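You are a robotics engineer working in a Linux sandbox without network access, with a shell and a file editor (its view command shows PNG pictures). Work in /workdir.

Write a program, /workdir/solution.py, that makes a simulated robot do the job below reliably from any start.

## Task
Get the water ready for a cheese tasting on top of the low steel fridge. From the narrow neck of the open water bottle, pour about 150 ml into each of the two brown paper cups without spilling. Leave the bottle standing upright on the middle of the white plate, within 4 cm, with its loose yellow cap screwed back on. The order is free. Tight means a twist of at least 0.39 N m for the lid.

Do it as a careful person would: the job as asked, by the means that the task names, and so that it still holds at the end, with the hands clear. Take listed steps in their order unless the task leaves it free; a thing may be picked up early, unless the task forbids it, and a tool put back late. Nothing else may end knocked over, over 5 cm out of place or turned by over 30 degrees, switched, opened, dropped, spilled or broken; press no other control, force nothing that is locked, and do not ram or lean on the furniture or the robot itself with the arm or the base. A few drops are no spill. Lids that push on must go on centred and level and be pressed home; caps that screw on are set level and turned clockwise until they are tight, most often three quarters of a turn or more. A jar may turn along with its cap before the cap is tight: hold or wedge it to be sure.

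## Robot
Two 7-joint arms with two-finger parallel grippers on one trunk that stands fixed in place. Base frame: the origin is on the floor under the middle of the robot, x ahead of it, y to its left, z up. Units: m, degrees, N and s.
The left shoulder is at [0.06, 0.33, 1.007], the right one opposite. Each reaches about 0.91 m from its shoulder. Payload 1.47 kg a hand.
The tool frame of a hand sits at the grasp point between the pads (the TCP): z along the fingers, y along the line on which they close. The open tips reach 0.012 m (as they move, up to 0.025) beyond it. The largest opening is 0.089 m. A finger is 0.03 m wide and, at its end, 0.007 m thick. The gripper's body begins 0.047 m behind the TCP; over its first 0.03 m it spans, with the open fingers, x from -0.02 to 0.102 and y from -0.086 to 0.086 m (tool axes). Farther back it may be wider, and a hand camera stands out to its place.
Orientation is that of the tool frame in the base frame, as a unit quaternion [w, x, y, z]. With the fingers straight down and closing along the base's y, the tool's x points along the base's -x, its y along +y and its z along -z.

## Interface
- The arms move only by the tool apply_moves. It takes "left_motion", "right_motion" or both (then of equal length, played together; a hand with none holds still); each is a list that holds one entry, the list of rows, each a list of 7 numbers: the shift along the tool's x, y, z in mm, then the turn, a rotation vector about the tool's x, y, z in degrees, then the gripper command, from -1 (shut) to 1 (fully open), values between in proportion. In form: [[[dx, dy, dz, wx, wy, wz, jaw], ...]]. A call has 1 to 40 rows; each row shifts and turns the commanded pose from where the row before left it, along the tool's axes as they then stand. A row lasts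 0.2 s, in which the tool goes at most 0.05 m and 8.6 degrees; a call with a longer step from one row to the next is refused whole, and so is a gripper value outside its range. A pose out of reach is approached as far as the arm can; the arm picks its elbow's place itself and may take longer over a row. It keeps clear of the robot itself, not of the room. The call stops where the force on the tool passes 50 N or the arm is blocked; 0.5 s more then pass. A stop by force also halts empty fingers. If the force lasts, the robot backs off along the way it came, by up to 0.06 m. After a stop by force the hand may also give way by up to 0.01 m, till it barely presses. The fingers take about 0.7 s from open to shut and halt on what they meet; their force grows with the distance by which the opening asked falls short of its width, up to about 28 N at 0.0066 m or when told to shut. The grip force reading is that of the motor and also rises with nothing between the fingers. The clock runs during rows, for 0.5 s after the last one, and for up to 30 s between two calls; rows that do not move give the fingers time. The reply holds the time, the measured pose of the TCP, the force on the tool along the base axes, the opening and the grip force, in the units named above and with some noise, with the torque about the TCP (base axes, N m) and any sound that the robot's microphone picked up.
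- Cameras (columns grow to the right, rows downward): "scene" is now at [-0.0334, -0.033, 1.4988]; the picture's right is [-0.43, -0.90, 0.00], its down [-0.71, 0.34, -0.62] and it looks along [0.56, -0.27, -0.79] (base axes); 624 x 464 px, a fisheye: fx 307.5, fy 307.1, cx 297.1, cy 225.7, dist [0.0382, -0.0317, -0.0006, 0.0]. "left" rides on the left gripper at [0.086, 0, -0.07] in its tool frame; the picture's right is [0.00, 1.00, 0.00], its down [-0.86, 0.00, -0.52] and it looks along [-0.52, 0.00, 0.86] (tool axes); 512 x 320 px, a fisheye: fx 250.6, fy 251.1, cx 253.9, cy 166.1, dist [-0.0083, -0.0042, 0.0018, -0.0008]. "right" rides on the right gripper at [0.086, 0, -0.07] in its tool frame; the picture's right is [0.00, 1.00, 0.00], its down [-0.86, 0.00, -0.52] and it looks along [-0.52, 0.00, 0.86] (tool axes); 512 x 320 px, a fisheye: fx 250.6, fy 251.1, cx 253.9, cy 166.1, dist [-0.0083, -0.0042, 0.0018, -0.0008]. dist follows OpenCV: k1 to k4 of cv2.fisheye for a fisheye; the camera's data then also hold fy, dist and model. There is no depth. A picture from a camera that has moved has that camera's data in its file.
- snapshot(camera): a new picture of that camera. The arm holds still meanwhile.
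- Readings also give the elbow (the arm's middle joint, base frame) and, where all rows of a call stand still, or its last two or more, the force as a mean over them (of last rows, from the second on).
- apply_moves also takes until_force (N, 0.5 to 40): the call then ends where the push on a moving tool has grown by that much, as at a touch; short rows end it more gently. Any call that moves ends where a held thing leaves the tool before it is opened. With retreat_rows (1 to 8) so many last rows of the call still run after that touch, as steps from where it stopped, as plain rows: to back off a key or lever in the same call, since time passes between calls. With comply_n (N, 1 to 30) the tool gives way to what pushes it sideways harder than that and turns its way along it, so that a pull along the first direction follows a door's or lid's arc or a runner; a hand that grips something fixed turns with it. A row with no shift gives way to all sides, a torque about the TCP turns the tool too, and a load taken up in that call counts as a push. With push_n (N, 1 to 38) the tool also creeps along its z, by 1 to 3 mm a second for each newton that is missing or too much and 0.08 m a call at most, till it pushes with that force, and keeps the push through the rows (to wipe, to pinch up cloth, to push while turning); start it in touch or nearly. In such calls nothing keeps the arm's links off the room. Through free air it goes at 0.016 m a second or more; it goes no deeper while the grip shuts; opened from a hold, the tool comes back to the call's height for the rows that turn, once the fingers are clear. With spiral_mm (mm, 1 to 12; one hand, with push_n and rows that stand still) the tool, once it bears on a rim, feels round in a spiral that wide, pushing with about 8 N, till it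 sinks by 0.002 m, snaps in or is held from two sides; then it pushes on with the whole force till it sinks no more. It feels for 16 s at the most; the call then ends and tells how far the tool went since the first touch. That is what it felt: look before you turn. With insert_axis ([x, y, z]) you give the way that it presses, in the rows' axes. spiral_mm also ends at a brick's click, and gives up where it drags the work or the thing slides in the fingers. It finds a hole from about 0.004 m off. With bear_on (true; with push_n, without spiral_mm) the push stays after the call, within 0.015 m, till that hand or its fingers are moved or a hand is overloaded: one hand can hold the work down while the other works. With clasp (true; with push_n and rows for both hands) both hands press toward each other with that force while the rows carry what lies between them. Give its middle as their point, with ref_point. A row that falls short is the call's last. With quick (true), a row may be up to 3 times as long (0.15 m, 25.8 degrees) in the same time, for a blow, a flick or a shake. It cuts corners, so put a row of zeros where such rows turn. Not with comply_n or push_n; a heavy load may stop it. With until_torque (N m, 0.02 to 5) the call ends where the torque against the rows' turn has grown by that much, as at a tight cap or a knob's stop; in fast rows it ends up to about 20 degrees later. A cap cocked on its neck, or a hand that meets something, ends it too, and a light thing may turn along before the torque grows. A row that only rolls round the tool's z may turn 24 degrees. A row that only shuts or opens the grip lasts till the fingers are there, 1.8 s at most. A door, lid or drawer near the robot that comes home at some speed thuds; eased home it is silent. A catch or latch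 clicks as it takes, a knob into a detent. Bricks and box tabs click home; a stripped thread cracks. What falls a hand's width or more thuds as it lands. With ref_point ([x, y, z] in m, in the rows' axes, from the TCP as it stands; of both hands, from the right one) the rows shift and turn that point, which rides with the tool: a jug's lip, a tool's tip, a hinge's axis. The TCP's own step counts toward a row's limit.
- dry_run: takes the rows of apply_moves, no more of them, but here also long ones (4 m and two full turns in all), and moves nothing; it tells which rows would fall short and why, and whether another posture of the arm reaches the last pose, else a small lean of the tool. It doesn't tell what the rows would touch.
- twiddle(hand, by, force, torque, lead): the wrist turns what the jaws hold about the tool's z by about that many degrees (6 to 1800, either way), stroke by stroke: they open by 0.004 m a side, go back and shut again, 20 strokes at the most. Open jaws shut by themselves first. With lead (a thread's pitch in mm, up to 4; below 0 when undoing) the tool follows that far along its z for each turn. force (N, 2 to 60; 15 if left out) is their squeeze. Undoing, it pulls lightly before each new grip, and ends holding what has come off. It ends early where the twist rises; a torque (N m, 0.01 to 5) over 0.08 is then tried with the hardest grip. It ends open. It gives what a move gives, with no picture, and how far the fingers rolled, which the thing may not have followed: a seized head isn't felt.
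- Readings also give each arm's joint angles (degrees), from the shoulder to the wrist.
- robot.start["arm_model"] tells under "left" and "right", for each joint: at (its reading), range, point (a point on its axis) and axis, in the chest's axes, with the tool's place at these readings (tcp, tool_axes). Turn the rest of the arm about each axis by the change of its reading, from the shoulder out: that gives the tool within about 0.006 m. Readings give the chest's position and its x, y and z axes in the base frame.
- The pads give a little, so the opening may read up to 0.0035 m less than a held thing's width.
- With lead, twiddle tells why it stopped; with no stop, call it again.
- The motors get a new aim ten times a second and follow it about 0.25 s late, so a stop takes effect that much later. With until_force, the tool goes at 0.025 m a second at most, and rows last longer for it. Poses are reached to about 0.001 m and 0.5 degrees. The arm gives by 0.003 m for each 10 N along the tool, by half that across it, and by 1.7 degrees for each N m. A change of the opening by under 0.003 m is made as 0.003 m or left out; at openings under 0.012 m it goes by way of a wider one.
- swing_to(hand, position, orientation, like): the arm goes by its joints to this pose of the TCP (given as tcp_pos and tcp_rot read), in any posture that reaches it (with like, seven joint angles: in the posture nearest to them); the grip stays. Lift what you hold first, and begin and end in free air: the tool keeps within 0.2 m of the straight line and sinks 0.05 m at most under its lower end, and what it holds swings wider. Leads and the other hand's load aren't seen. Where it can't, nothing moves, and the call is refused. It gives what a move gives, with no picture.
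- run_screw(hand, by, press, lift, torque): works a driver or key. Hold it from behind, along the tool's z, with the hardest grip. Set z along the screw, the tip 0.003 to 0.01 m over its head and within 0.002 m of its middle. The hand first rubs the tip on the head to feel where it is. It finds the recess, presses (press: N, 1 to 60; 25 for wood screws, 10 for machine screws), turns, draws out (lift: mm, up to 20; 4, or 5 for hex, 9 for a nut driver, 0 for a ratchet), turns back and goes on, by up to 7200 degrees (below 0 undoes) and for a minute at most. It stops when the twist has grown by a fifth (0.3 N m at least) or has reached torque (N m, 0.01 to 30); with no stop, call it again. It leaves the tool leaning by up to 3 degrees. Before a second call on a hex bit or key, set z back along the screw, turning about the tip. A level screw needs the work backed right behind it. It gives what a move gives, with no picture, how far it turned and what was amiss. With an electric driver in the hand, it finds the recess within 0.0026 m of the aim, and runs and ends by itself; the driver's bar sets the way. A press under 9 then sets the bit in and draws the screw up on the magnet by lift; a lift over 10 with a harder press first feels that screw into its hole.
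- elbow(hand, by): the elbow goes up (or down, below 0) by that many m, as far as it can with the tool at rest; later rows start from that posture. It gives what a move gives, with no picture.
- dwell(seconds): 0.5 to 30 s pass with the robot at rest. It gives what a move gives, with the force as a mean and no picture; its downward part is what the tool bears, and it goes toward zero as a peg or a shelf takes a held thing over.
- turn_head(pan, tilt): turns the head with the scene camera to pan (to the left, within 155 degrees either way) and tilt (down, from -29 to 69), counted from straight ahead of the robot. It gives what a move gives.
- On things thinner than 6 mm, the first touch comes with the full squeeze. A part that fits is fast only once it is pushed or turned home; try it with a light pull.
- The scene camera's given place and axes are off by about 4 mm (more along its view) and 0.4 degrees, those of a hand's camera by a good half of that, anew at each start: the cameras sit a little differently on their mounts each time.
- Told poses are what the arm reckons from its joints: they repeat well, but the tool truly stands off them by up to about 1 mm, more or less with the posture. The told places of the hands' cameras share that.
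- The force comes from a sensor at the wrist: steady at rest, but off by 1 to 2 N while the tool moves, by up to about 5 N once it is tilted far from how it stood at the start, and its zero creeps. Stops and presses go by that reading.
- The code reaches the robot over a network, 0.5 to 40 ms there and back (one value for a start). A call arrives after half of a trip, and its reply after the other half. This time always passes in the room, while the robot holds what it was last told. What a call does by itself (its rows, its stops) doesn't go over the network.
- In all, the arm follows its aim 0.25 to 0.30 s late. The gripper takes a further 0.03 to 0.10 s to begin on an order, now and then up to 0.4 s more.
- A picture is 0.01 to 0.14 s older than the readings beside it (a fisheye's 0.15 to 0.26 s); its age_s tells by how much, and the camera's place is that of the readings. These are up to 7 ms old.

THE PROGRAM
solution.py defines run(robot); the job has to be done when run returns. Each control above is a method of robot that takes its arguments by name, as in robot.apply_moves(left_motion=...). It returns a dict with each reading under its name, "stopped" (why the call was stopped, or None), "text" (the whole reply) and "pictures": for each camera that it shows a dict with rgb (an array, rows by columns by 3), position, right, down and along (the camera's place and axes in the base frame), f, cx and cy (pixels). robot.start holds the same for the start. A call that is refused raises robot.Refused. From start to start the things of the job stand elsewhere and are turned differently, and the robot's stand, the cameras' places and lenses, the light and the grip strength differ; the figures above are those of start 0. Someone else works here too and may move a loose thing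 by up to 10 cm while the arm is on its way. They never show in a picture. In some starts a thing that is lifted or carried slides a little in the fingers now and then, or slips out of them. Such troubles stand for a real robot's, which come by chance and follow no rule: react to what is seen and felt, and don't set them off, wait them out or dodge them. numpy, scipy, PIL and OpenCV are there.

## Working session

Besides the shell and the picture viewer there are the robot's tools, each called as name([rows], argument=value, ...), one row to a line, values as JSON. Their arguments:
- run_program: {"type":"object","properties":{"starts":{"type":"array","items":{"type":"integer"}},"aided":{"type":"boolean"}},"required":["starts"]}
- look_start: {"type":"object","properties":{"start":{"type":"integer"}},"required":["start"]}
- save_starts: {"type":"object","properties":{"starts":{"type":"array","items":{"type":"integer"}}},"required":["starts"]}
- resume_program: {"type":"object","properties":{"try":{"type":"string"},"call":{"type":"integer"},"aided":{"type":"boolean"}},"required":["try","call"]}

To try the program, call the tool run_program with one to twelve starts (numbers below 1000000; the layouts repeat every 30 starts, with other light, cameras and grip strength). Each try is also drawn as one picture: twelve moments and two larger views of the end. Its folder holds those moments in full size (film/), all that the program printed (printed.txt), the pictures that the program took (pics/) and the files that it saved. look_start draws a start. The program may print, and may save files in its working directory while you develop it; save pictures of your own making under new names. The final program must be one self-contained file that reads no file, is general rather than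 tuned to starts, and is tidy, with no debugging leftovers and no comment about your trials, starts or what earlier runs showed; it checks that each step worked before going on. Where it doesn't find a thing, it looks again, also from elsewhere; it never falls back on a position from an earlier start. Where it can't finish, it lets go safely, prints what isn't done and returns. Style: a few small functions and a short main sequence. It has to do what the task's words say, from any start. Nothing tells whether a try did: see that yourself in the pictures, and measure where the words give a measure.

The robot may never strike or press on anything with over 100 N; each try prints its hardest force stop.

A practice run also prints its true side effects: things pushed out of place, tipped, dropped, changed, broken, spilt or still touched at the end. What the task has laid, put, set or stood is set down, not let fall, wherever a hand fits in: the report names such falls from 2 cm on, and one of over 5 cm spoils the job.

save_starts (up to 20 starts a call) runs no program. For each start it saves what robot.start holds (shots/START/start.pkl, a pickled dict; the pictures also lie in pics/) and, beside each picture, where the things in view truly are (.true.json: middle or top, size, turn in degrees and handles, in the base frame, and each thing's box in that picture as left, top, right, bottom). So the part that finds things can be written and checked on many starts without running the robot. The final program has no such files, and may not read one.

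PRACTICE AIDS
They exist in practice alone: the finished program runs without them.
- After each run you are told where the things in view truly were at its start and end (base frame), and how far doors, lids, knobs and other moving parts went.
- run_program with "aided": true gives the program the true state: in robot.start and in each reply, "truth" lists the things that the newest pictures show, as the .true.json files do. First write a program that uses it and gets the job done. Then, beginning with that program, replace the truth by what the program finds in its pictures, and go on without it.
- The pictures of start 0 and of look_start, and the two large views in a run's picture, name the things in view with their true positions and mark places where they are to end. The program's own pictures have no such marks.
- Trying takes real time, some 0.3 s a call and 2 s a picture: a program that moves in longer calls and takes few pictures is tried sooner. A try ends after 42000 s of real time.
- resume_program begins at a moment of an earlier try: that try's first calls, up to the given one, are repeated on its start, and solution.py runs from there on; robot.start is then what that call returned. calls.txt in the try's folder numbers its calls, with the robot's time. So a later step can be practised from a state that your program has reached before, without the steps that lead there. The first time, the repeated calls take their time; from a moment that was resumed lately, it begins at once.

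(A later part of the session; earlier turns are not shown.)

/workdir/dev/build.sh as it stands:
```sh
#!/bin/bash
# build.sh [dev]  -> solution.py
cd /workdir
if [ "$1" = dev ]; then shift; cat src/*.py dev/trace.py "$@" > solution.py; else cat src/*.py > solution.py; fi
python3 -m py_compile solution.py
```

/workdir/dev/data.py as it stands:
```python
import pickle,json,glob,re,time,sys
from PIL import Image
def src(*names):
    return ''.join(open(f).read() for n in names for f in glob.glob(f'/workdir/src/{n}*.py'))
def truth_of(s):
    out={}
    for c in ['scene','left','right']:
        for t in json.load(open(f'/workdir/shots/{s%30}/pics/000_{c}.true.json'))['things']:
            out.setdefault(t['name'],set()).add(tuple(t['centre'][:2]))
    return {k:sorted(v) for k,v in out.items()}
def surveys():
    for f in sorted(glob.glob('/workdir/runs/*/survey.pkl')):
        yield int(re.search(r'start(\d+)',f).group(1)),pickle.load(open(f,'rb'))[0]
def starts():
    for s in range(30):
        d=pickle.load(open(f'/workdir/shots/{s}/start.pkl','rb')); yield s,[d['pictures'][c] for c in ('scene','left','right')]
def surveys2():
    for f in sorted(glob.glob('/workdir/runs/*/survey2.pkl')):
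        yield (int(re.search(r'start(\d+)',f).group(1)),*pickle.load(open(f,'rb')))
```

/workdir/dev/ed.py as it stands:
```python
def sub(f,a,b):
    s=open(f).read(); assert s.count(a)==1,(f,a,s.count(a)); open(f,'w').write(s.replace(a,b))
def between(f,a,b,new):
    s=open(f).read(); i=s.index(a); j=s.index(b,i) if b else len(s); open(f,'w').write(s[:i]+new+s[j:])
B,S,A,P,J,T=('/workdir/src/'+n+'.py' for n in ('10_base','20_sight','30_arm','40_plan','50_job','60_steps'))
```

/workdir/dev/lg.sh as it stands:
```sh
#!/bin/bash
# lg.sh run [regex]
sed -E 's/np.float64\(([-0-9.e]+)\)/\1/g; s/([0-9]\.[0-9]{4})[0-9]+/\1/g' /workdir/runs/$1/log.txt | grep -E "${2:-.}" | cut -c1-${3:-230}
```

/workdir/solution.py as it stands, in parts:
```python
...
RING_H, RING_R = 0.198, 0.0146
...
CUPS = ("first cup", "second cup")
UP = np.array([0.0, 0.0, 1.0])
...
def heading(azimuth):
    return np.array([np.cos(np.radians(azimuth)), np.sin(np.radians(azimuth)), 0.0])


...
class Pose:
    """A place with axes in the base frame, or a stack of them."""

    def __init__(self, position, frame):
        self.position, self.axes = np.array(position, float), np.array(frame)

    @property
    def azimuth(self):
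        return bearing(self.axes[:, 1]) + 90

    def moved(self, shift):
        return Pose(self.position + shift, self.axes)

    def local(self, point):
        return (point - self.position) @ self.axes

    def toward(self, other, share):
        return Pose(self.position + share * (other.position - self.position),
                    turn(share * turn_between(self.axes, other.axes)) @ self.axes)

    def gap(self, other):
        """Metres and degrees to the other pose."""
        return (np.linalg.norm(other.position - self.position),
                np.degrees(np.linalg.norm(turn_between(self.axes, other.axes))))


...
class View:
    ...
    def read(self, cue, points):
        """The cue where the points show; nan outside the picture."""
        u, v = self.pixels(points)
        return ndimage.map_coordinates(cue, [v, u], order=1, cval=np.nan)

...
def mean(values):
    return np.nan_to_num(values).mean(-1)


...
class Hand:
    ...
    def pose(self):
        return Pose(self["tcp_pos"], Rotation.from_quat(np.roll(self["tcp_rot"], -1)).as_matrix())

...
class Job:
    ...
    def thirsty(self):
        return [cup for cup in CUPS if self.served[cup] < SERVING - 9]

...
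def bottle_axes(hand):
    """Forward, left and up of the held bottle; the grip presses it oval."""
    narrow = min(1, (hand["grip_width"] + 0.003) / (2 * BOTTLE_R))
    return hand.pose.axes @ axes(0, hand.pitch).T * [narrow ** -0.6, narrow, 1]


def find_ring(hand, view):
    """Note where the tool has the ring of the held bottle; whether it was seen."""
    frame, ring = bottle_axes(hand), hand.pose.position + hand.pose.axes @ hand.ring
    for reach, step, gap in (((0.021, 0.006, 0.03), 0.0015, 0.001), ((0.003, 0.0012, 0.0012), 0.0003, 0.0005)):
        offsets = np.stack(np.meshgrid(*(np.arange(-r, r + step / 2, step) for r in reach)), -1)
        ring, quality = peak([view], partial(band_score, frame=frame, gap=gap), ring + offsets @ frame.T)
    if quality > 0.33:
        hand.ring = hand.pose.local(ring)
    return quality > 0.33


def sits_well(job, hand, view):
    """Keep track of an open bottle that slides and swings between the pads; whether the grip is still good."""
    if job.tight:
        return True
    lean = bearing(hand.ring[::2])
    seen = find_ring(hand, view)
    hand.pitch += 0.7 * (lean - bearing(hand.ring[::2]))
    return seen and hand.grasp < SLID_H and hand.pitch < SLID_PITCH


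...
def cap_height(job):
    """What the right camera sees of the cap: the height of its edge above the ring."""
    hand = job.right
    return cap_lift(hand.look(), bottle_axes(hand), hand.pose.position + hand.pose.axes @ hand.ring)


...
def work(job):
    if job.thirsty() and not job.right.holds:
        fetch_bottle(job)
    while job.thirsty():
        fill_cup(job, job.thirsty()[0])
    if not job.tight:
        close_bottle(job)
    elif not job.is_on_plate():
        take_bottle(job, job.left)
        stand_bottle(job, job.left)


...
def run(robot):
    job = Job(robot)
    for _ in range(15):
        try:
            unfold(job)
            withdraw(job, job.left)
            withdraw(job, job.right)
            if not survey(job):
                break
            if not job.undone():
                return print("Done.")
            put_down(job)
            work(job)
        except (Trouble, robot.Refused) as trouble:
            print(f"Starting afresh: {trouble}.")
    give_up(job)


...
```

```bash
cd /workdir && cp -r src /tmp/srcF && cat > /tmp/e.py <<'EOF'
import sys; sys.path.insert(0,'/workdir/dev')
from ed import *
sub(J,'''    """Keep track of an open bottle that slides and swings between the pads; whether the grip is still good."""
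    if job.tight:
        return True
''','''    """Keep track of a bottle that slides and swings between the pads; whether the grip is still good."""
    if job.tight:
        neck = np.array([RING_R * heading(angle) - 0.016 * UP for angle in range(120, 241, 10)])
        return mean(view.read(view.yellow, hand.ring_place + neck @ bottle_axes(hand).T)) < 0.25
''')
sub(J,"frame, ring = bottle_axes(hand), hand.pose.position + hand.pose.axes @ hand.ring","frame, ring = bottle_axes(hand), hand.ring_place")
sub(T,"bottle_axes(hand), hand.pose.position + hand.pose.axes @ hand.ring)","bottle_axes(hand), hand.ring_place)")
sub(A,'''    @property
    def grasp(self):''','''    @property
    def ring_place(self):
        return self.pose.position + self.pose.axes @ self.ring

    @property
    def grasp(self):''')
sub(T,"if job.thirsty() and not job.right.holds:","if job.thirsty():")
sub(T,'''                return print("Done.")
''','''                return print("Done:", ", ".join(f"{job.served[cup]:.0f} ml in the {cup}" for cup in CUPS))
''')
EOF
python3 /tmp/e.py && dev/build.sh && python3 -m pyflakes solution.py; cat dev/trace.py; ls runs | tail -3; ls runs/$(ls runs | tail -1)
```

```text
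import time, pickle, sys, traceback
KNOWN = {}
np.set_printoptions(precision=4, suppress=True, linewidth=250)
LOG = open('log.txt', 'w'); SPY = None; VIEWS = []; STATE = []
def log(*a):
    print(f"[{SPY.n} {SPY.last['clock']:.0f}s]", *a, file=LOG, flush=True)
class Spy:
    def __init__(s, robot):
        s.r = robot; s.start = robot.start; s.Refused = robot.Refused; s.note(robot.start); s.n = 0; s.last = dict(robot.start); s.t0 = time.time()
    def note(s, r):
        for n in set(t['name'] for t in r.get('truth', [])): KNOWN[n] = [t for t in r['truth'] if t['name'] == n]
    def __getattr__(s, name):
        def f(**kw):
            try: r = getattr(s.r, name)(**kw)
            except s.Refused as e:
                log(name, 'REFUSED', str(e)[:300]); raise
            s.note(r); s.n += 1; s.last.update(r)
            if name == 'dry_run':
                if 'fall short' in r['text']: log('dry', r['text'][:200])
            elif name == 'snapshot':
                VIEWS.append((s.n, kw['camera'], {k: v for k, v in s.last.items() if k not in ('pictures', 'text', 'arm_model')}, r['pictures'][kw['camera']], sys._getframe(2).f_code.co_name))
            else:
                ex = [l for l in r['text'].split('\n') if l and not l.startswith(('left_', 'right_', 'chest', 'head', 'clock', 'left joints', 'right joints'))]
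                if ex or r.get('stopped') or name == 'swing_to': log(name, ex)
            return r
        return f
def tr(name):
    return [(t['centre'], t.get('tilt'), t.get('yaw')) for t in KNOWN.get(name, [])]
def traced(name, show, owner=None):
    inner = getattr(owner, name) if owner else globals()[name]
    def f(*a, **k):
        try: r = inner(*a, **k)
        except Exception as e:
            log(name, 'RAISED', repr(e)); raise
        if show: log(name, *show(r, *a))
        return r
    if owner: setattr(owner, name, f)
    else: globals()[name] = f
def hs(h): return (h.side, h['tcp_pos'], 'F', h['contact_force'], 'w', h['grip_width'], h['finger_force'], 'q', np.round(h['joint angles']))
def hook_locate():
    global locate
    inner = locate
    def locate(views, score, guess, least, name):
        r, q = peak(views, score, grid(guess, 0.03, 0.0015))
        log('locate', name, r, round(float(q), 2), 'guess', guess, tr({'cap': 'lid', 'plate': 'tasting plate', 'bottle': 'water bottle', 'neck': 'water bottle'}.get(name, 'paper cup')))
        return inner(views, score, guess, least, name)
hook_locate()
def hook_go():
    inner = Hand.go
    def go(self, *poses, speed=1.0):
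        try: inner(self, *poses, speed=speed)
        except Trouble:
            log('GO FAILED', sys._getframe(1).f_code.co_name, np.round(self.pose.gap(poses[-1]), 3), poses[-1].position, *hs(self)); raise
    Hand.go = go
hook_go()
def show_choice(r, job, hand, options, pillars, opening, load=()):
    g, s = rate(job, hand, hand['joint angles'], [r[0]], pillars, opening, load)
    return [hand.side, 'VIA' if len(load) and r[0][0].position[2] > 1.35 else '', r[1], 'az', round(bearing(r[0][-1].axes[:, 1]) + 90), 'gap', round(g[0] * 1000), 'spare', round(s[0]), 'from', np.round(hand['joint angles'])]
def state(job):
    STATE.append((SPY.n, {k: (dict(v) if isinstance(v, dict) else v) for k, v in vars(job).items() if k not in ('left', 'right')},
                  {h.side: {k: (vars(v) if isinstance(v, Pose) else v) for k, v in vars(h).items() if k not in ('robot', 'readings')} for h in (job.left, job.right)}))
    return []
traced('find_things', lambda r, *a: [{k: (v[0].round(3).tolist(), round(float(v[1]), 2)) for k, v in r.items()}])
traced('survey', lambda r, job: [r, 'front', job.front, 'clutter', job.clutter and job.clutter.n, *state(job)])
traced('choose', show_choice)
def true_ring(hand):
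    b = [t for t in KNOWN.get('water bottle', [])]
    if not b: return []
    ax = UP @ axes(0, hand.pitch); g = 0.1065 - ax @ hand.pose.local(np.array(b[0]['centre']))
    return ['true grasp', round(g * 1000), 'tilt', b[0]['tilt'], 'vs', round(np.degrees(np.arccos((hand.pose.axes @ ax)[2].clip(-1, 1))))]
_peak = peak
def peak(*a):
    global Q
    r = _peak(*a); Q = r[1]; return r
traced('grip_bottle', lambda r, job, hand: [hand.side, 'ring', (hand.ring * 1000).round(1), 'q', round(float(Q), 2), 'grasp', round(hand.grasp * 1000), 'pitch', round(hand.pitch, 1), *true_ring(hand)])
traced('sits_well', lambda r, job, hand, view: [hand.side, r, sys._getframe(2).f_code.co_name, 'q', round(float(Q), 2), 'grasp', round(hand.grasp * 1000), 'pitch', round(hand.pitch, 1), 'w', hand['grip_width'], hand['finger_force'], *true_ring(hand)])
traced('room_to_grip', lambda r, job, spots, grips: [(r * 1000).round()])
traced('park', lambda r, hand: [hand.side, np.round(hand['joint angles'])])
traced('water_in_cup', lambda r, view, xy, e: [round(r), 'expected', round(e)])
traced('pour', lambda r, job, name, stance, amount: [round(amount), 'left', round(job.in_bottle)])
traced('take_bottle', lambda r, job, hand: [round(job.in_bottle), *hs(hand), *state(job)])
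traced('fill_cup', lambda r, job, name: ['served', round(job.served[name]), *hs(job.right), *state(job)])
traced('take_cap', lambda r, job: [tr('lid'), *state(job)])
traced('stand_bottle', lambda r, job, hand: [tr('water bottle'), *state(job)])
traced('steady_bottle', lambda r, job: state(job))
traced('seat_cap', lambda r, job: state(job))
traced('close_on', lambda r, hand, *a: hs(hand), Hand)
traced('let_go', lambda r, hand: [*hs(hand), tr('lid'), tr('water bottle')], Hand)
traced('feel', lambda r, hand, pose: [r, *hs(hand)], Hand)
traced('swing', lambda r, hand, *a: hs(hand), Hand)
traced('cap_height', lambda r, job: [round(r * 1000, 1), tr('lid')])
traced('screw_cap', lambda r, job: [tr('lid'), tr('water bottle'), *state(job)])
_run = run
def run(robot):
    global SPY
    SPY = Spy(robot)
    try: _run(SPY)
    except Exception:
        log(traceback.format_exc()); raise
    finally:
        log('end real', round(time.time() - SPY.t0)); pickle.dump(VIEWS, open('views.pkl', 'wb')); pickle.dump(STATE, open('state.pkl', 'wb'))
018_start7
018_start72
018_start81
calls.txt
film
film.png
log.txt
pics
printed.txt
solution.py
state.pkl
views.pkl
python3.13: No module named pyflakes
```

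```bash
cd /workdir && dev/build.sh dev && timeout 500 python3 dev/fake.py 0 3 2>&1 | tail -5
```

```text
3 reach17:19/28 pour[ 24 -85]:30/17 pour[ 20 -70]:9/17! standplate:44/25 cap52:28/53 reach0:44/31 seat:19/46 Done: 150 ml in the first cup, 150 ml in the second cup 190s 5.9
```

run_program(starts=[105,106,109,110,112,114], aided=false)

```text
start 105: the program ran to its end; ended at 274 s after 132 calls; force stops 0; side effects: none; picture: runs/019_start105/film.png
truly, at the start (base frame, m): water bottle middle [0.667, -0.043, 0.976], turned -147.0 degrees; paper cup middle [0.811, -0.175, 0.926], turned -38.0 degrees; paper cup middle [0.487, -0.198, 0.926], turned 117.0 degrees; tasting plate middle [0.532, 0.341, 0.88], turned -172.0 degrees
truly, at the end (base frame, m): water bottle middle [0.529, 0.331, 0.983], turned -137.0 degrees; paper cup middle [0.811, -0.175, 0.926], turned -38.0 degrees; paper cup middle [0.487, -0.198, 0.926], turned 117.0 degrees; tasting plate middle [0.532, 0.341, 0.88], turned -172.0 degrees; lid middle [0.529, 0.331, 1.086], turned -31.0 degrees
truly, parts that move: dial turns from 0 (shut) to 355 (open) degrees: 0 at the start, 0 to 0 on the way, 0 at the end; sandwich press lid turns from 0 (shut) to 100 (open) degrees: -0 at the start, -0 to -0 on the way, -0 at the end; sandwich press switch turns from -7 (shut) to 7 (open) degrees: -7 at the start, -7 to -7 on the way, -7 at the end
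Done: 143 ml in the first cup, 149 ml in the second cup

start 106: the program ran to its end; ended at 247 s after 129 calls; force stops 0; side effects: none; picture: runs/019_start106/film.png
truly, at the start (base frame, m): water bottle middle [0.527, -0.084, 0.976], turned -145.0 degrees; paper cup middle [0.696, -0.126, 0.926], turned -101.0 degrees; paper cup middle [0.474, -0.247, 0.926], turned -142.0 degrees; tasting plate middle [0.563, 0.296, 0.88], turned -165.0 degrees
truly, at the end (base frame, m): water bottle middle [0.571, 0.3, 0.983], turned -86.0 degrees; paper cup middle [0.696, -0.126, 0.926], turned -101.0 degrees; paper cup middle [0.474, -0.247, 0.926], turned -142.0 degrees; tasting plate middle [0.563, 0.296, 0.88], turned -165.0 degrees; lid middle [0.571, 0.3, 1.086], turned -62.0 degrees
truly, parts that move: dial turns from 0 (shut) to 355 (open) degrees: 0 at the start, 0 to 0 on the way, 0 at the end; sandwich press switch turns from -7 (shut) to 7 (open) degrees: -7 at the start, -7 to -7 on the way, -7 at the end; right stock fridge door turns from 0 (shut) to 105 (open) degrees: 0 at the start, 0 to 0 on the way, 0 at the end; sandwich press lid turns from 0 (shut) to 100 (open) degrees: -0 at the start, -0 to -0 on the way, -0 at the end
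Done: 147 ml in the first cup, 149 ml in the second cup

start 109: the program ran to its end; ended at 283 s after 139 calls; force stops 0; side effects: none; picture: runs/019_start109/film.png
truly, at the start (base frame, m): water bottle middle [0.592, -0.065, 0.976], turned 105.0 degrees; paper cup middle [0.735, -0.054, 0.926], turned -59.0 degrees; paper cup middle [0.464, -0.361, 0.926], turned 177.0 degrees; tasting plate middle [0.533, 0.3, 0.88], turned -129.0 degrees; lid middle [0.66, 0.07, 0.876], turned -90.0 degrees
truly, at the end (base frame, m): water bottle middle [0.531, 0.304, 0.983], turned 126.0 degrees; paper cup middle [0.735, -0.054, 0.926], turned -59.0 degrees; paper cup middle [0.464, -0.361, 0.926], turned 177.0 degrees; tasting plate middle [0.533, 0.3, 0.88], turned -129.0 degrees; lid middle [0.531, 0.304, 1.086], turned -20.0 degrees
truly, parts that move: dial turns from 0 (shut) to 355 (open) degrees: 0 at the start, 0 to 0 on the way, 0 at the end; sandwich press switch turns from -7 (shut) to 7 (open) degrees: -7 at the start, -7 to -7 on the way, -7 at the end; sandwich press lid turns from 0 (shut) to 100 (open) degrees: -0 at the start, -0 to -0 on the way, -0 at the end
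Done: 143 ml in the first cup, 143 ml in the second cup

start 110: the program ran to its end; ended at 258 s after 132 calls; force stops 0; side effects: none; picture: runs/019_start110/film.png
truly, at the start (base frame, m): water bottle middle [0.472, -0.06, 0.976], turned -97.0 degrees; paper cup middle [0.602, 0.026, 0.926], turned 163.0 degrees; paper cup middle [0.534, -0.206, 0.926], turned 49.0 degrees; tasting plate middle [0.58, 0.201, 0.88], turned 2.0 degrees
truly, at the end (base frame, m): water bottle middle [0.573, 0.202, 0.983], turned -75.0 degrees; paper cup middle [0.602, 0.026, 0.926], turned 163.0 degrees; paper cup middle [0.534, -0.206, 0.926], turned 49.0 degrees; tasting plate middle [0.58, 0.201, 0.88], turned 2.0 degrees; lid middle [0.573, 0.202, 1.086], turned 113.0 degrees
truly, parts that move: dial turns from 0 (shut) to 355 (open) degrees: 0 at the start, 0 to 0 on the way, 0 at the end; sandwich press switch turns from -7 (shut) to 7 (open) degrees: -7 at the start, -7 to -7 on the way, -7 at the end; right stock fridge door turns from 0 (shut) to 105 (open) degrees: 0 at the start, 0 to 0 on the way, 0 at the end; sandwich press lid turns from 0 (shut) to 100 (open) degrees: -0 at the start, -0 to -0 on the way, -0 at the end
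Done: 143 ml in the first cup, 147 ml in the second cup

start 112: the program ran to its end; ended at 317 s after 159 calls; force stops 0; side effects: none; picture: runs/019_start112/film.png
truly, at the start (base frame, m): water bottle middle [0.474, 0.054, 0.976], turned 29.0 degrees; paper cup middle [0.755, -0.132, 0.926], turned -103.0 degrees; paper cup middle [0.48, -0.064, 0.926], turned 164.0 degrees; tasting plate middle [0.461, 0.3, 0.88], turned -90.0 degrees; dial middle [0.651, -0.22, 0.918], turned to 0.0 degrees (shut 0.0, open 355.0); sandwich press switch middle [0.61, 0.25, 0.898], turned to -7.0 degrees (shut -7.0, open 7.0); kitchen timer middle [0.651, -0.22, 0.887], turned -90.0 degrees
truly, at the end (base frame, m): water bottle middle [0.466, 0.306, 0.983], turned 40.0 degrees; paper cup middle [0.755, -0.132, 0.926], turned -103.0 degrees; paper cup middle [0.48, -0.064, 0.926], turned 164.0 degrees; tasting plate middle [0.461, 0.3, 0.88], turned -90.0 degrees; lid middle [0.466, 0.306, 1.086], turned -11.0 degrees
truly, parts that move: dial turns from 0 (shut) to 355 (open) degrees: 0 at the start, 0 to 0 on the way, 0 at the end; sandwich press switch turns from -7 (shut) to 7 (open) degrees: -7 at the start, -7 to -7 on the way, -7 at the end; sandwich press lid turns from 0 (shut) to 100 (open) degrees: -0 at the start, -0 to -0 on the way, -0 at the end; left stock fridge door turns from 0 (shut) to 105 (open) degrees: 0 at the start, 0 to 0 on the way, 0 at the end
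Done: 143 ml in the first cup, 149 ml in the second cup

start 114: the program ran to its end; ended at 296 s after 169 calls; force stops 0; side effects: none; picture: runs/019_start114/film.png
truly, at the start (base frame, m): water bottle middle [0.472, 0.148, 0.976], turned -82.0 degrees; paper cup middle [0.562, -0.035, 0.926], turned 112.0 degrees; paper cup middle [0.623, -0.342, 0.926], turned -79.0 degrees; tasting plate middle [0.534, 0.319, 0.88], turned 10.0 degrees
truly, at the end (base frame, m): water bottle middle [0.538, 0.327, 0.983], turned -105.0 degrees; paper cup middle [0.562, -0.035, 0.926], turned 112.0 degrees; paper cup middle [0.623, -0.342, 0.926], turned -79.0 degrees; tasting plate middle [0.534, 0.319, 0.88], turned 10.0 degrees; lid middle [0.538, 0.327, 1.086], turned 28.0 degrees
truly, parts that move: sandwich press switch turns from -7 (shut) to 7 (open) degrees: -7 at the start, -7 to -7 on the way, -7 at the end; dial turns from 0 (shut) to 355 (open) degrees: 0 at the start, 0 to 0 on the way, 0 at the end; sandwich press lid turns from 0 (shut) to 100 (open) degrees: -0 at the start, -0 to -0 on the way, -0 at the end
Done: 147 ml in the first cup, 156 ml in the second cup
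```

```bash
cd /workdir && for s in 105 106 109 110 112 114; do echo "=== $s"; dev/lg.sh 019_start$s 'RAISED|FAILED|REFUSED|pour |water_in|cap_height|twiddle|end real|take_bottle|sound|choose' 200; done
```

```text
=== 105
[22 29s] choose right  10 az 20 gap 32 spare 35 from [  2. -50.  -9. 106.  12.  82. -23.]
[33 46s] sits_well right True take_bottle q 0.59 grasp 114 pitch 10.4 w 0.0572 17.4
[36 50s] take_bottle 401 right [0.6672, -0.0399, 1.1343] F [-0.1, 0.3, -3.7] w 0.0572 17.2 q [ 140.  -52. -103.   86.   32.   50.  -91.]
[37 50s] choose right  (51.6878, -85) az 20 gap 25 spare 33 from [ 140.  -52. -103.   86.   32.   50.  -91.]
[44 80s] pour 105 left 296
[46 83s] water_in_cup 93 expected 105
[49 96s] pour 57 left 238
[51 99s] water_in_cup 143 expected 150
[54 102s] choose right  (82.4573, -85) az 20 gap 54 spare 28 from [ 118.  -52.  -80.  112.   65.  -11. -115.]
[61 130s] pour 105 left 133
[63 133s] water_in_cup 114 expected 105
[65 144s] pour 36 left 97
[67 147s] water_in_cup 149 expected 150
[70 150s] choose right VIA (array([0.532, 0.34 ]), 0.0065, 94.8304) az 95 gap 60 spare 29 from [ 38. -64. -48. 153.  39.  54. -91.]
[82 180s] choose left  (array([0.71, 0.07]), 52) az -2 gap 34 spare 50 from [  0. -50.  -8. 106.  13.  82. -24.]
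[91 197s] choose right  0 az 20 gap 44 spare 33 from [ 20. -53. -12. 107.  -2.  81. -12.]
[100 208s] choose left  None az -39 gap 29 spare 57 from [-21. -13.   8.  79.  21.  81. -30.]
[105 215s] cap_height 7.4 []
[106 215s] cap_height 7.4 []
[110 249s] twiddle ['fingers rolled: 242.0', 'strokes: 4', 'stopped: the twist at the wrist rose to the torque asked for']
[112 251s] cap_height 4.4 []
[132 274s] end real 3602
=== 106
[22 28s] choose right  17 az 20 gap 20 spare 28 from [ -8. -49.  -6. 106.  19.  84. -30.]
[33 45s] sits_well right True take_bottle q 0.64 grasp 106 pitch 17.0 w 0.0542 17.7
[36 48s] take_bottle 361 right [0.5246, -0.0844, 1.1269] F [0.4, -0.1, -4.0] w 0.0542 17.4 q [-33. -36.  70. 143.  47. -15.  -6.]
[37 48s] choose right  (22.8609, -70) az 20 gap 28 spare 19 from [-33. -36.  70. 143.  47. -15.  -6.]
[44 76s] pour 105 left 256
[46 78s] water_in_cup 121 expected 105
[48 88s] pour 29 left 227
[50 90s] water_in_cup 147 expected 150
[53 93s] choose right  (6.7094, -70) az 20 gap 37 spare 16 from [-59. -14.  91. 132.  31. -24. -10.]
[60 120s] pour 105 left 122
[62 123s] water_in_cup 111 expected 105
[64 134s] pour 39 left 82
[66 136s] water_in_cup 149 expected 150
[69 139s] choose right  (array([0.572, 0.3  ]), 0.0065, 70.9136) az 71 gap 49 spare 17 from [-14. -77.  56. 164.  51.  13.   4.]
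[80 161s] choose left  (array([0.71, 0.12]), 52) az 22 gap 39 spare 41 from [-13. -49.  -5. 106.  22.  85. -32.]
[89 178s] choose right  0 az 20 gap 44 spare 33 from [ -8. -50.  -6. 107.  19.  84. -29.]
[98 190s] choose left  None az -43 gap 28 spare 61 from [-38. -14.  20.  79.  26.  82. -32.]
[103 197s] cap_height 7.4 []
[104 197s] cap_height 7.4 []
[108 223s] twiddle ['fingers rolled: 226.0', 'strokes: 3', 'stopped: the twist at the wrist rose to the torque asked for']
[110 224s] cap_height 4.2 []
[129 247s] end real 3396
=== 109
[22 27s] choose right  10 az 20 gap 35 spare 29 from [ 15. -52. -11. 107.   2.  81. -16.]
[33 45s] sits_well right True take_bottle q 0.62 grasp 111 pitch 10.2 w 0.0554 17.0
[36 49s] take_bottle 398 right [0.5843, -0.0663, 1.131] F [-0.3, -0.4, -4.2] w 0.0554 17.3 q [ 64.  -2. -36. 140.   4. -37.  -4.]
[37 49s] choose right  (47.4744, -85) az 20 gap 38 spare 19 from [ 64.  -2. -36. 140.   4. -37.  -4.]
[44 77s] pour 105 left 293
[46 80s] water_in_cup 90 expected 105
[49 94s] pour 60 left 232
[51 97s] water_in_cup 143 expected 150
[54 100s] choose right  (-24.2259, -85) az 20 gap 56 spare 14 from [ 46.  10. -32. 124. -38. -41.  32.]
[61 128s] pour 105 left 127
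[63 131s] water_in_cup 109 expected 105
[66 134s] choose right  (5.5795, -70) az 20 gap 97 spare 17 from [ 66.  -6. -14. 130. 102. -78. -58.]
[70 142s] water_in_cup 112 expected 105
[72 153s] pour 38 left 90
[74 156s] water_in_cup 143 expected 150
[77 158s] choose right  (array([0.532, 0.3  ]), 0.0065, 53.1592) az 53 gap 60 spare 17 from [ 71. -48.  -9. 158.  94. -64. -76.]
[88 182s] choose left  (array([0.66, 0.07]), 52) az -23 gap 42 spare 33 from [ -2. -50.  -8. 107.  14.  82. -26.]
[97 199s] choose right  0 az 20 gap 44 spare 32 from [ 14. -52. -11. 107.   3.  81. -16.]
[106 211s] choose left  None az -44 gap 29 spare 58 from [-13. -13.   2.  80.  19.  80. -28.]
[111 218s] cap_height inf []
[113 224s] cap_height 7.4 []
[117 259s] twiddle ['fingers rolled: 256.0', 'strokes: 4', 'stopped: the twist at the wrist rose to the torque asked for']
[119 260s] cap_height 4.6 []
[139 283s] end real 3821
=== 110
[22 28s] choose right  10 az 20 gap 49 spare 20 from [-10. -49.  -6. 106.  20.  84. -30.]
[33 46s] sits_well right True take_bottle q 0.61 grasp 110 pitch 10.3 w 0.0547 17.6
[36 49s] take_bottle 375 right [0.4758, -0.0618, 1.1311] F [1.0, 0.8, -3.2] w 0.0544 17.3 q [ 34. -14.  19. 149.  52. -44. -30.]
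[37 49s] choose right  (43.3484, -85) az 20 gap 48 spare 14 from [ 34. -14.  19. 149.  52. -44. -30.]
[44 78s] pour 105 left 270
[46 80s] water_in_cup 114 expected 105
[48 91s] pour 36 left 234
[50 94s] water_in_cup 143 expected 150
[53 97s] choose right  (24.6012, -85) az 20 gap 58 spare 16 from [ 34.  -2.  17. 140.  26. -39. -17.]
[60 123s] pour 105 left 129
[62 126s] water_in_cup 116 expected 105
[64 137s] pour 34 left 95
[66 140s] water_in_cup 147 expected 150
[71 147s] choose left  (array([0.71, 0.07]), 52) az -82 gap 29 spare 46 from [-12. -49.  -6. 106.  21.  85. -32.]
[80 165s] choose right VIA (array([0.58 , 0.204]), 0.0065, 35.7609) az 36 gap 32 spare 20 from [ 28. -40. -23. 126.  25.  15. -41.]
[91 186s] choose right  0 az 20 gap 31 spare 22 from [-11. -49.  -6. 107.  21.  84. -31.]
[100 197s] choose left  None az 26 gap 27 spare 59 from [ -6. -13.  -3.  79.  17.  80. -27.]
[105 204s] cap_height 7.2 []
[106 204s] cap_height 7.2 []
[110 235s] twiddle ['fingers rolled: 256.0', 'strokes: 4', 'stopped: the twist at the wrist rose to the torque asked for']
[112 236s] cap_height 4.0 []
[132 258s] end real 3555
=== 112
[22 27s] choose left  10 az -20 gap 56 spare 31 from [ 20. -53. -13. 107.  -1.  81. -12.]
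[33 45s] sits_well left True take_bottle q 0.59 grasp 110 pitch 9.6 w 0.0556 16.1
[36 48s] take_bottle 391 left [0.4785, 0.056, 1.1308] F [0.5, 0.1, -3.2] w 0.0556 16.1 q [103. -68. -69. 142.   4.  11. -65.]
[37 48s] choose left  (array([0.468, 0.308]), 0.0065, -53.0717) az -53 gap 59 spare 19 from [103. -68. -69. 142.   4.  11. -65.]
[49 71s] choose right  10 az 20 gap 48 spare 22 from [  8. -51. -10. 107.   7.  81. -20.]
[60 86s] sits_well right True take_bottle q 0.63 grasp 109 pitch 10.0 w 0.0564 17.2
[62 87s] take_bottle 391 right [0.4629, 0.3075, 1.1295] F [0.6, -0.1, -3.2] w 0.0564 17.5 q [ 67.  27. -10. 100.   7. -28.  -1.]
[63 87s] choose right VIA (35.6477, -85) az 20 gap 29 spare 22 from [ 67.  27. -10. 100.   7. -28.  -1.]
[72 123s] pour 105 left 286
[74 126s] water_in_cup 86 expected 105
[77 140s] pour 62 left 225
[79 143s] water_in_cup 143 expected 148
[82 146s] choose right  (92.2995, -85) az 20 gap 32 spare 27 from [130. -30. -91. 127.  28. -37. -51.]
[89 174s] pour 105 left 120
[91 177s] water_in_cup 104 expected 105
[93 189s] pour 46 left 74
[95 192s] water_in_cup 149 expected 150
[98 195s] choose right VIA (array([0.468, 0.308]), 0.0065, 57.3988) az 57 gap 60 spare 18 from [ 78. -76. -58. 154.   8.  30. -67.]
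[109 222s] choose left  (array([0.665, 0.125]), 52) az 11 gap 38 spare 54 from [ 18. -53. -12. 108.  -1.  80. -13.]
[118 238s] choose right  0 az 20 gap 27 spare 30 from [  8. -51. -10. 107.   8.  81. -20.]
[127 249s] choose left  None az -3 gap 18 spare 38 from [  3. -13.  -9.  79.  14.  80. -25.]
[132 256s] cap_height inf []
[134 262s] cap_height 7.0 []
[138 294s] twiddle ['fingers rolled: 261.0', 'strokes: 4', 'stopped: the twist at the wrist rose to the torque asked for']
[140 296s] cap_height 4.0 []
[159 317s] end real 3886
=== 114
[22 27s] choose right  10 az 20 gap 31 spare 32 from [ -9. -49.  -6. 106.  20.  85. -30.]
[33 46s] sits_well right True take_bottle q 0.62 grasp 114 pitch 10.2 w 0.0542 16.0
[36 49s] take_bottle 374 right [0.4705, 0.1441, 1.1349] F [-0.8, -1.3, -3.8] w 0.0542 16.7 q [  54.    0.  -14.  117.  107.   39. -120.]
[37 49s] choose right  (23.9844, -85) az 20 gap 28 spare 16 from [  54.    0.  -14.  117.  107.   39. -120.]
[44 80s] pour 105 left 269
[46 82s] water_in_cup 96 expected 105
[49 95s] pour 54 left 215
[51 98s] water_in_cup 147 expected 150
[54 101s] choose right  (40.4208, -85) az 20 gap 56 spare 14 from [ 57. -40. -29. 145.  80. -24. -91.]
[61 128s] pour 105 left 110
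[63 131s] water_in_cup 107 expected 105
[65 142s] pour 43 left 67
[67 145s] water_in_cup 156 expected 150
[70 148s] choose right  (array([ 0.434, -0.02 ]), 0, 29.6470) az 30 gap 44 spare 23 from [ 77. -18. -15. 128.  99. -28. -92.]
[78 168s] choose left  (array([0.66, 0.07]), 52) az -33 gap 29 spare 33 from [ 17. -53. -12. 107.   1.  81. -14.]
[87 185s] choose right  0 az 20 gap 23 spare 27 from [ -9. -49.  -6. 106.  19.  84. -30.]
[96 196s] choose left  None az -43 gap 29 spare 51 from [ 18. -13. -21.  78.  10.  80. -24.]
[101 204s] cap_height 10.4 []
[102 204s] cap_height 10.4 []
[106 230s] twiddle ['fingers rolled: 261.0', 'strokes: 3', 'stopped: the twist at the wrist rose to the torque asked for']
[108 231s] cap_height 4.8 []
[128 251s] choose left  10 az -20 gap 28 spare 30 from [ 16. -52. -12. 107.   1.  81. -15.]
[138 266s] sits_well left True take_bottle q 0.89 grasp 112 pitch 10 w 0.0552 17.4
[140 268s] take_bottle 67 left [0.4395, -0.0159, 1.1319] F [0.6, -1.1, -0.8] w 0.0552 18.0 q [113. -64. -68. 142.  13.   7. -71.]
[141 268s] choose left  (array([0.54 , 0.324]), 0.0065, -50.7160) az -51 gap 65 spare 32 from [113. -64. -68. 142.  13.   7. -71.]
[169 296s] end real 3887
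```

View /workdir/runs/019_start114/film.png

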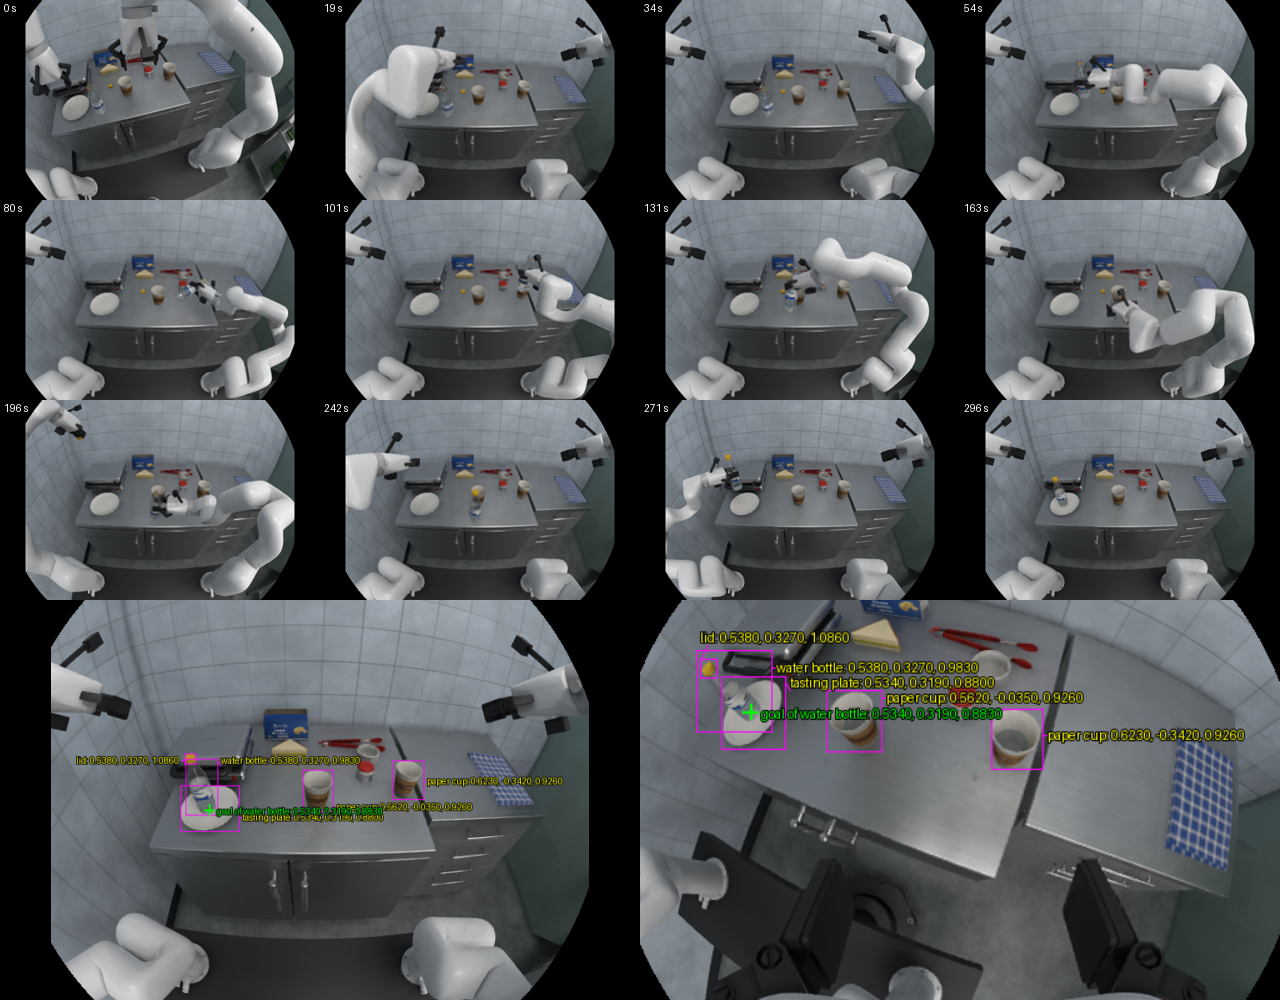

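```bash
cd /workdir && dev/build.sh && cat > /tmp/unused.py <<'EOF'
import ast,collections
src=open('/workdir/solution.py').read(); t=ast.parse(src)
loads=collections.Counter()
for n in ast.walk(t):
    if isinstance(n,ast.Name) and isinstance(n.ctx,ast.Load): loads[n.id]+=1
    if isinstance(n,ast.Attribute) and isinstance(n.ctx,ast.Load): loads[n.attr]+=1
for n in ast.walk(t):
    if isinstance(n,(ast.FunctionDef,ast.ClassDef)) and not loads[n.name] and not n.name.startswith('__'): print('unused def',n.name)
    if isinstance(n,ast.Name) and isinstance(n.ctx,ast.Store) and not loads[n.id] and n.id!='_': print('unused name',n.id,n.lineno)
    if isinstance(n,ast.Attribute) and isinstance(n.ctx,ast.Store) and not loads[n.attr]: print('unused attr',n.attr)
    if isinstance(n,(ast.Import,ast.ImportFrom)):
        for a in n.names:
            if not loads[a.asname or a.name]: print('unused import',a.name)
for f in ast.walk(t):
    if isinstance(f,ast.FunctionDef):
        l={n.id for n in ast.walk(f) if isinstance(n,ast.Name) and isinstance(n.ctx,ast.Load)}
        for a in f.args.args:
            if a.arg not in l: print('unused arg',f.name,a.arg)
        for n in ast.walk(f):
            if isinstance(n,ast.Name) and isinstance(n.ctx,ast.Store) and n.id not in l and n.id!='_': print('unused local',f.name,n.id)
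print(max(len(l) for l in src.split('\n')), len(src.split('\n')), max((f.end_lineno-f.lineno,f.name) for f in ast.walk(t) if isinstance(f,ast.FunctionDef)))
EOF
python3 /tmp/unused.py; grep -n -i -E "open\(|pickle|truth|start [0-9]|debug|trial" solution.py; md5sum solution.py
```

```text
unused def run
130 1026 (21, 'seat_cap')
cd4b58fbfeafcc9a3f2936ba3f642576  solution.py
```

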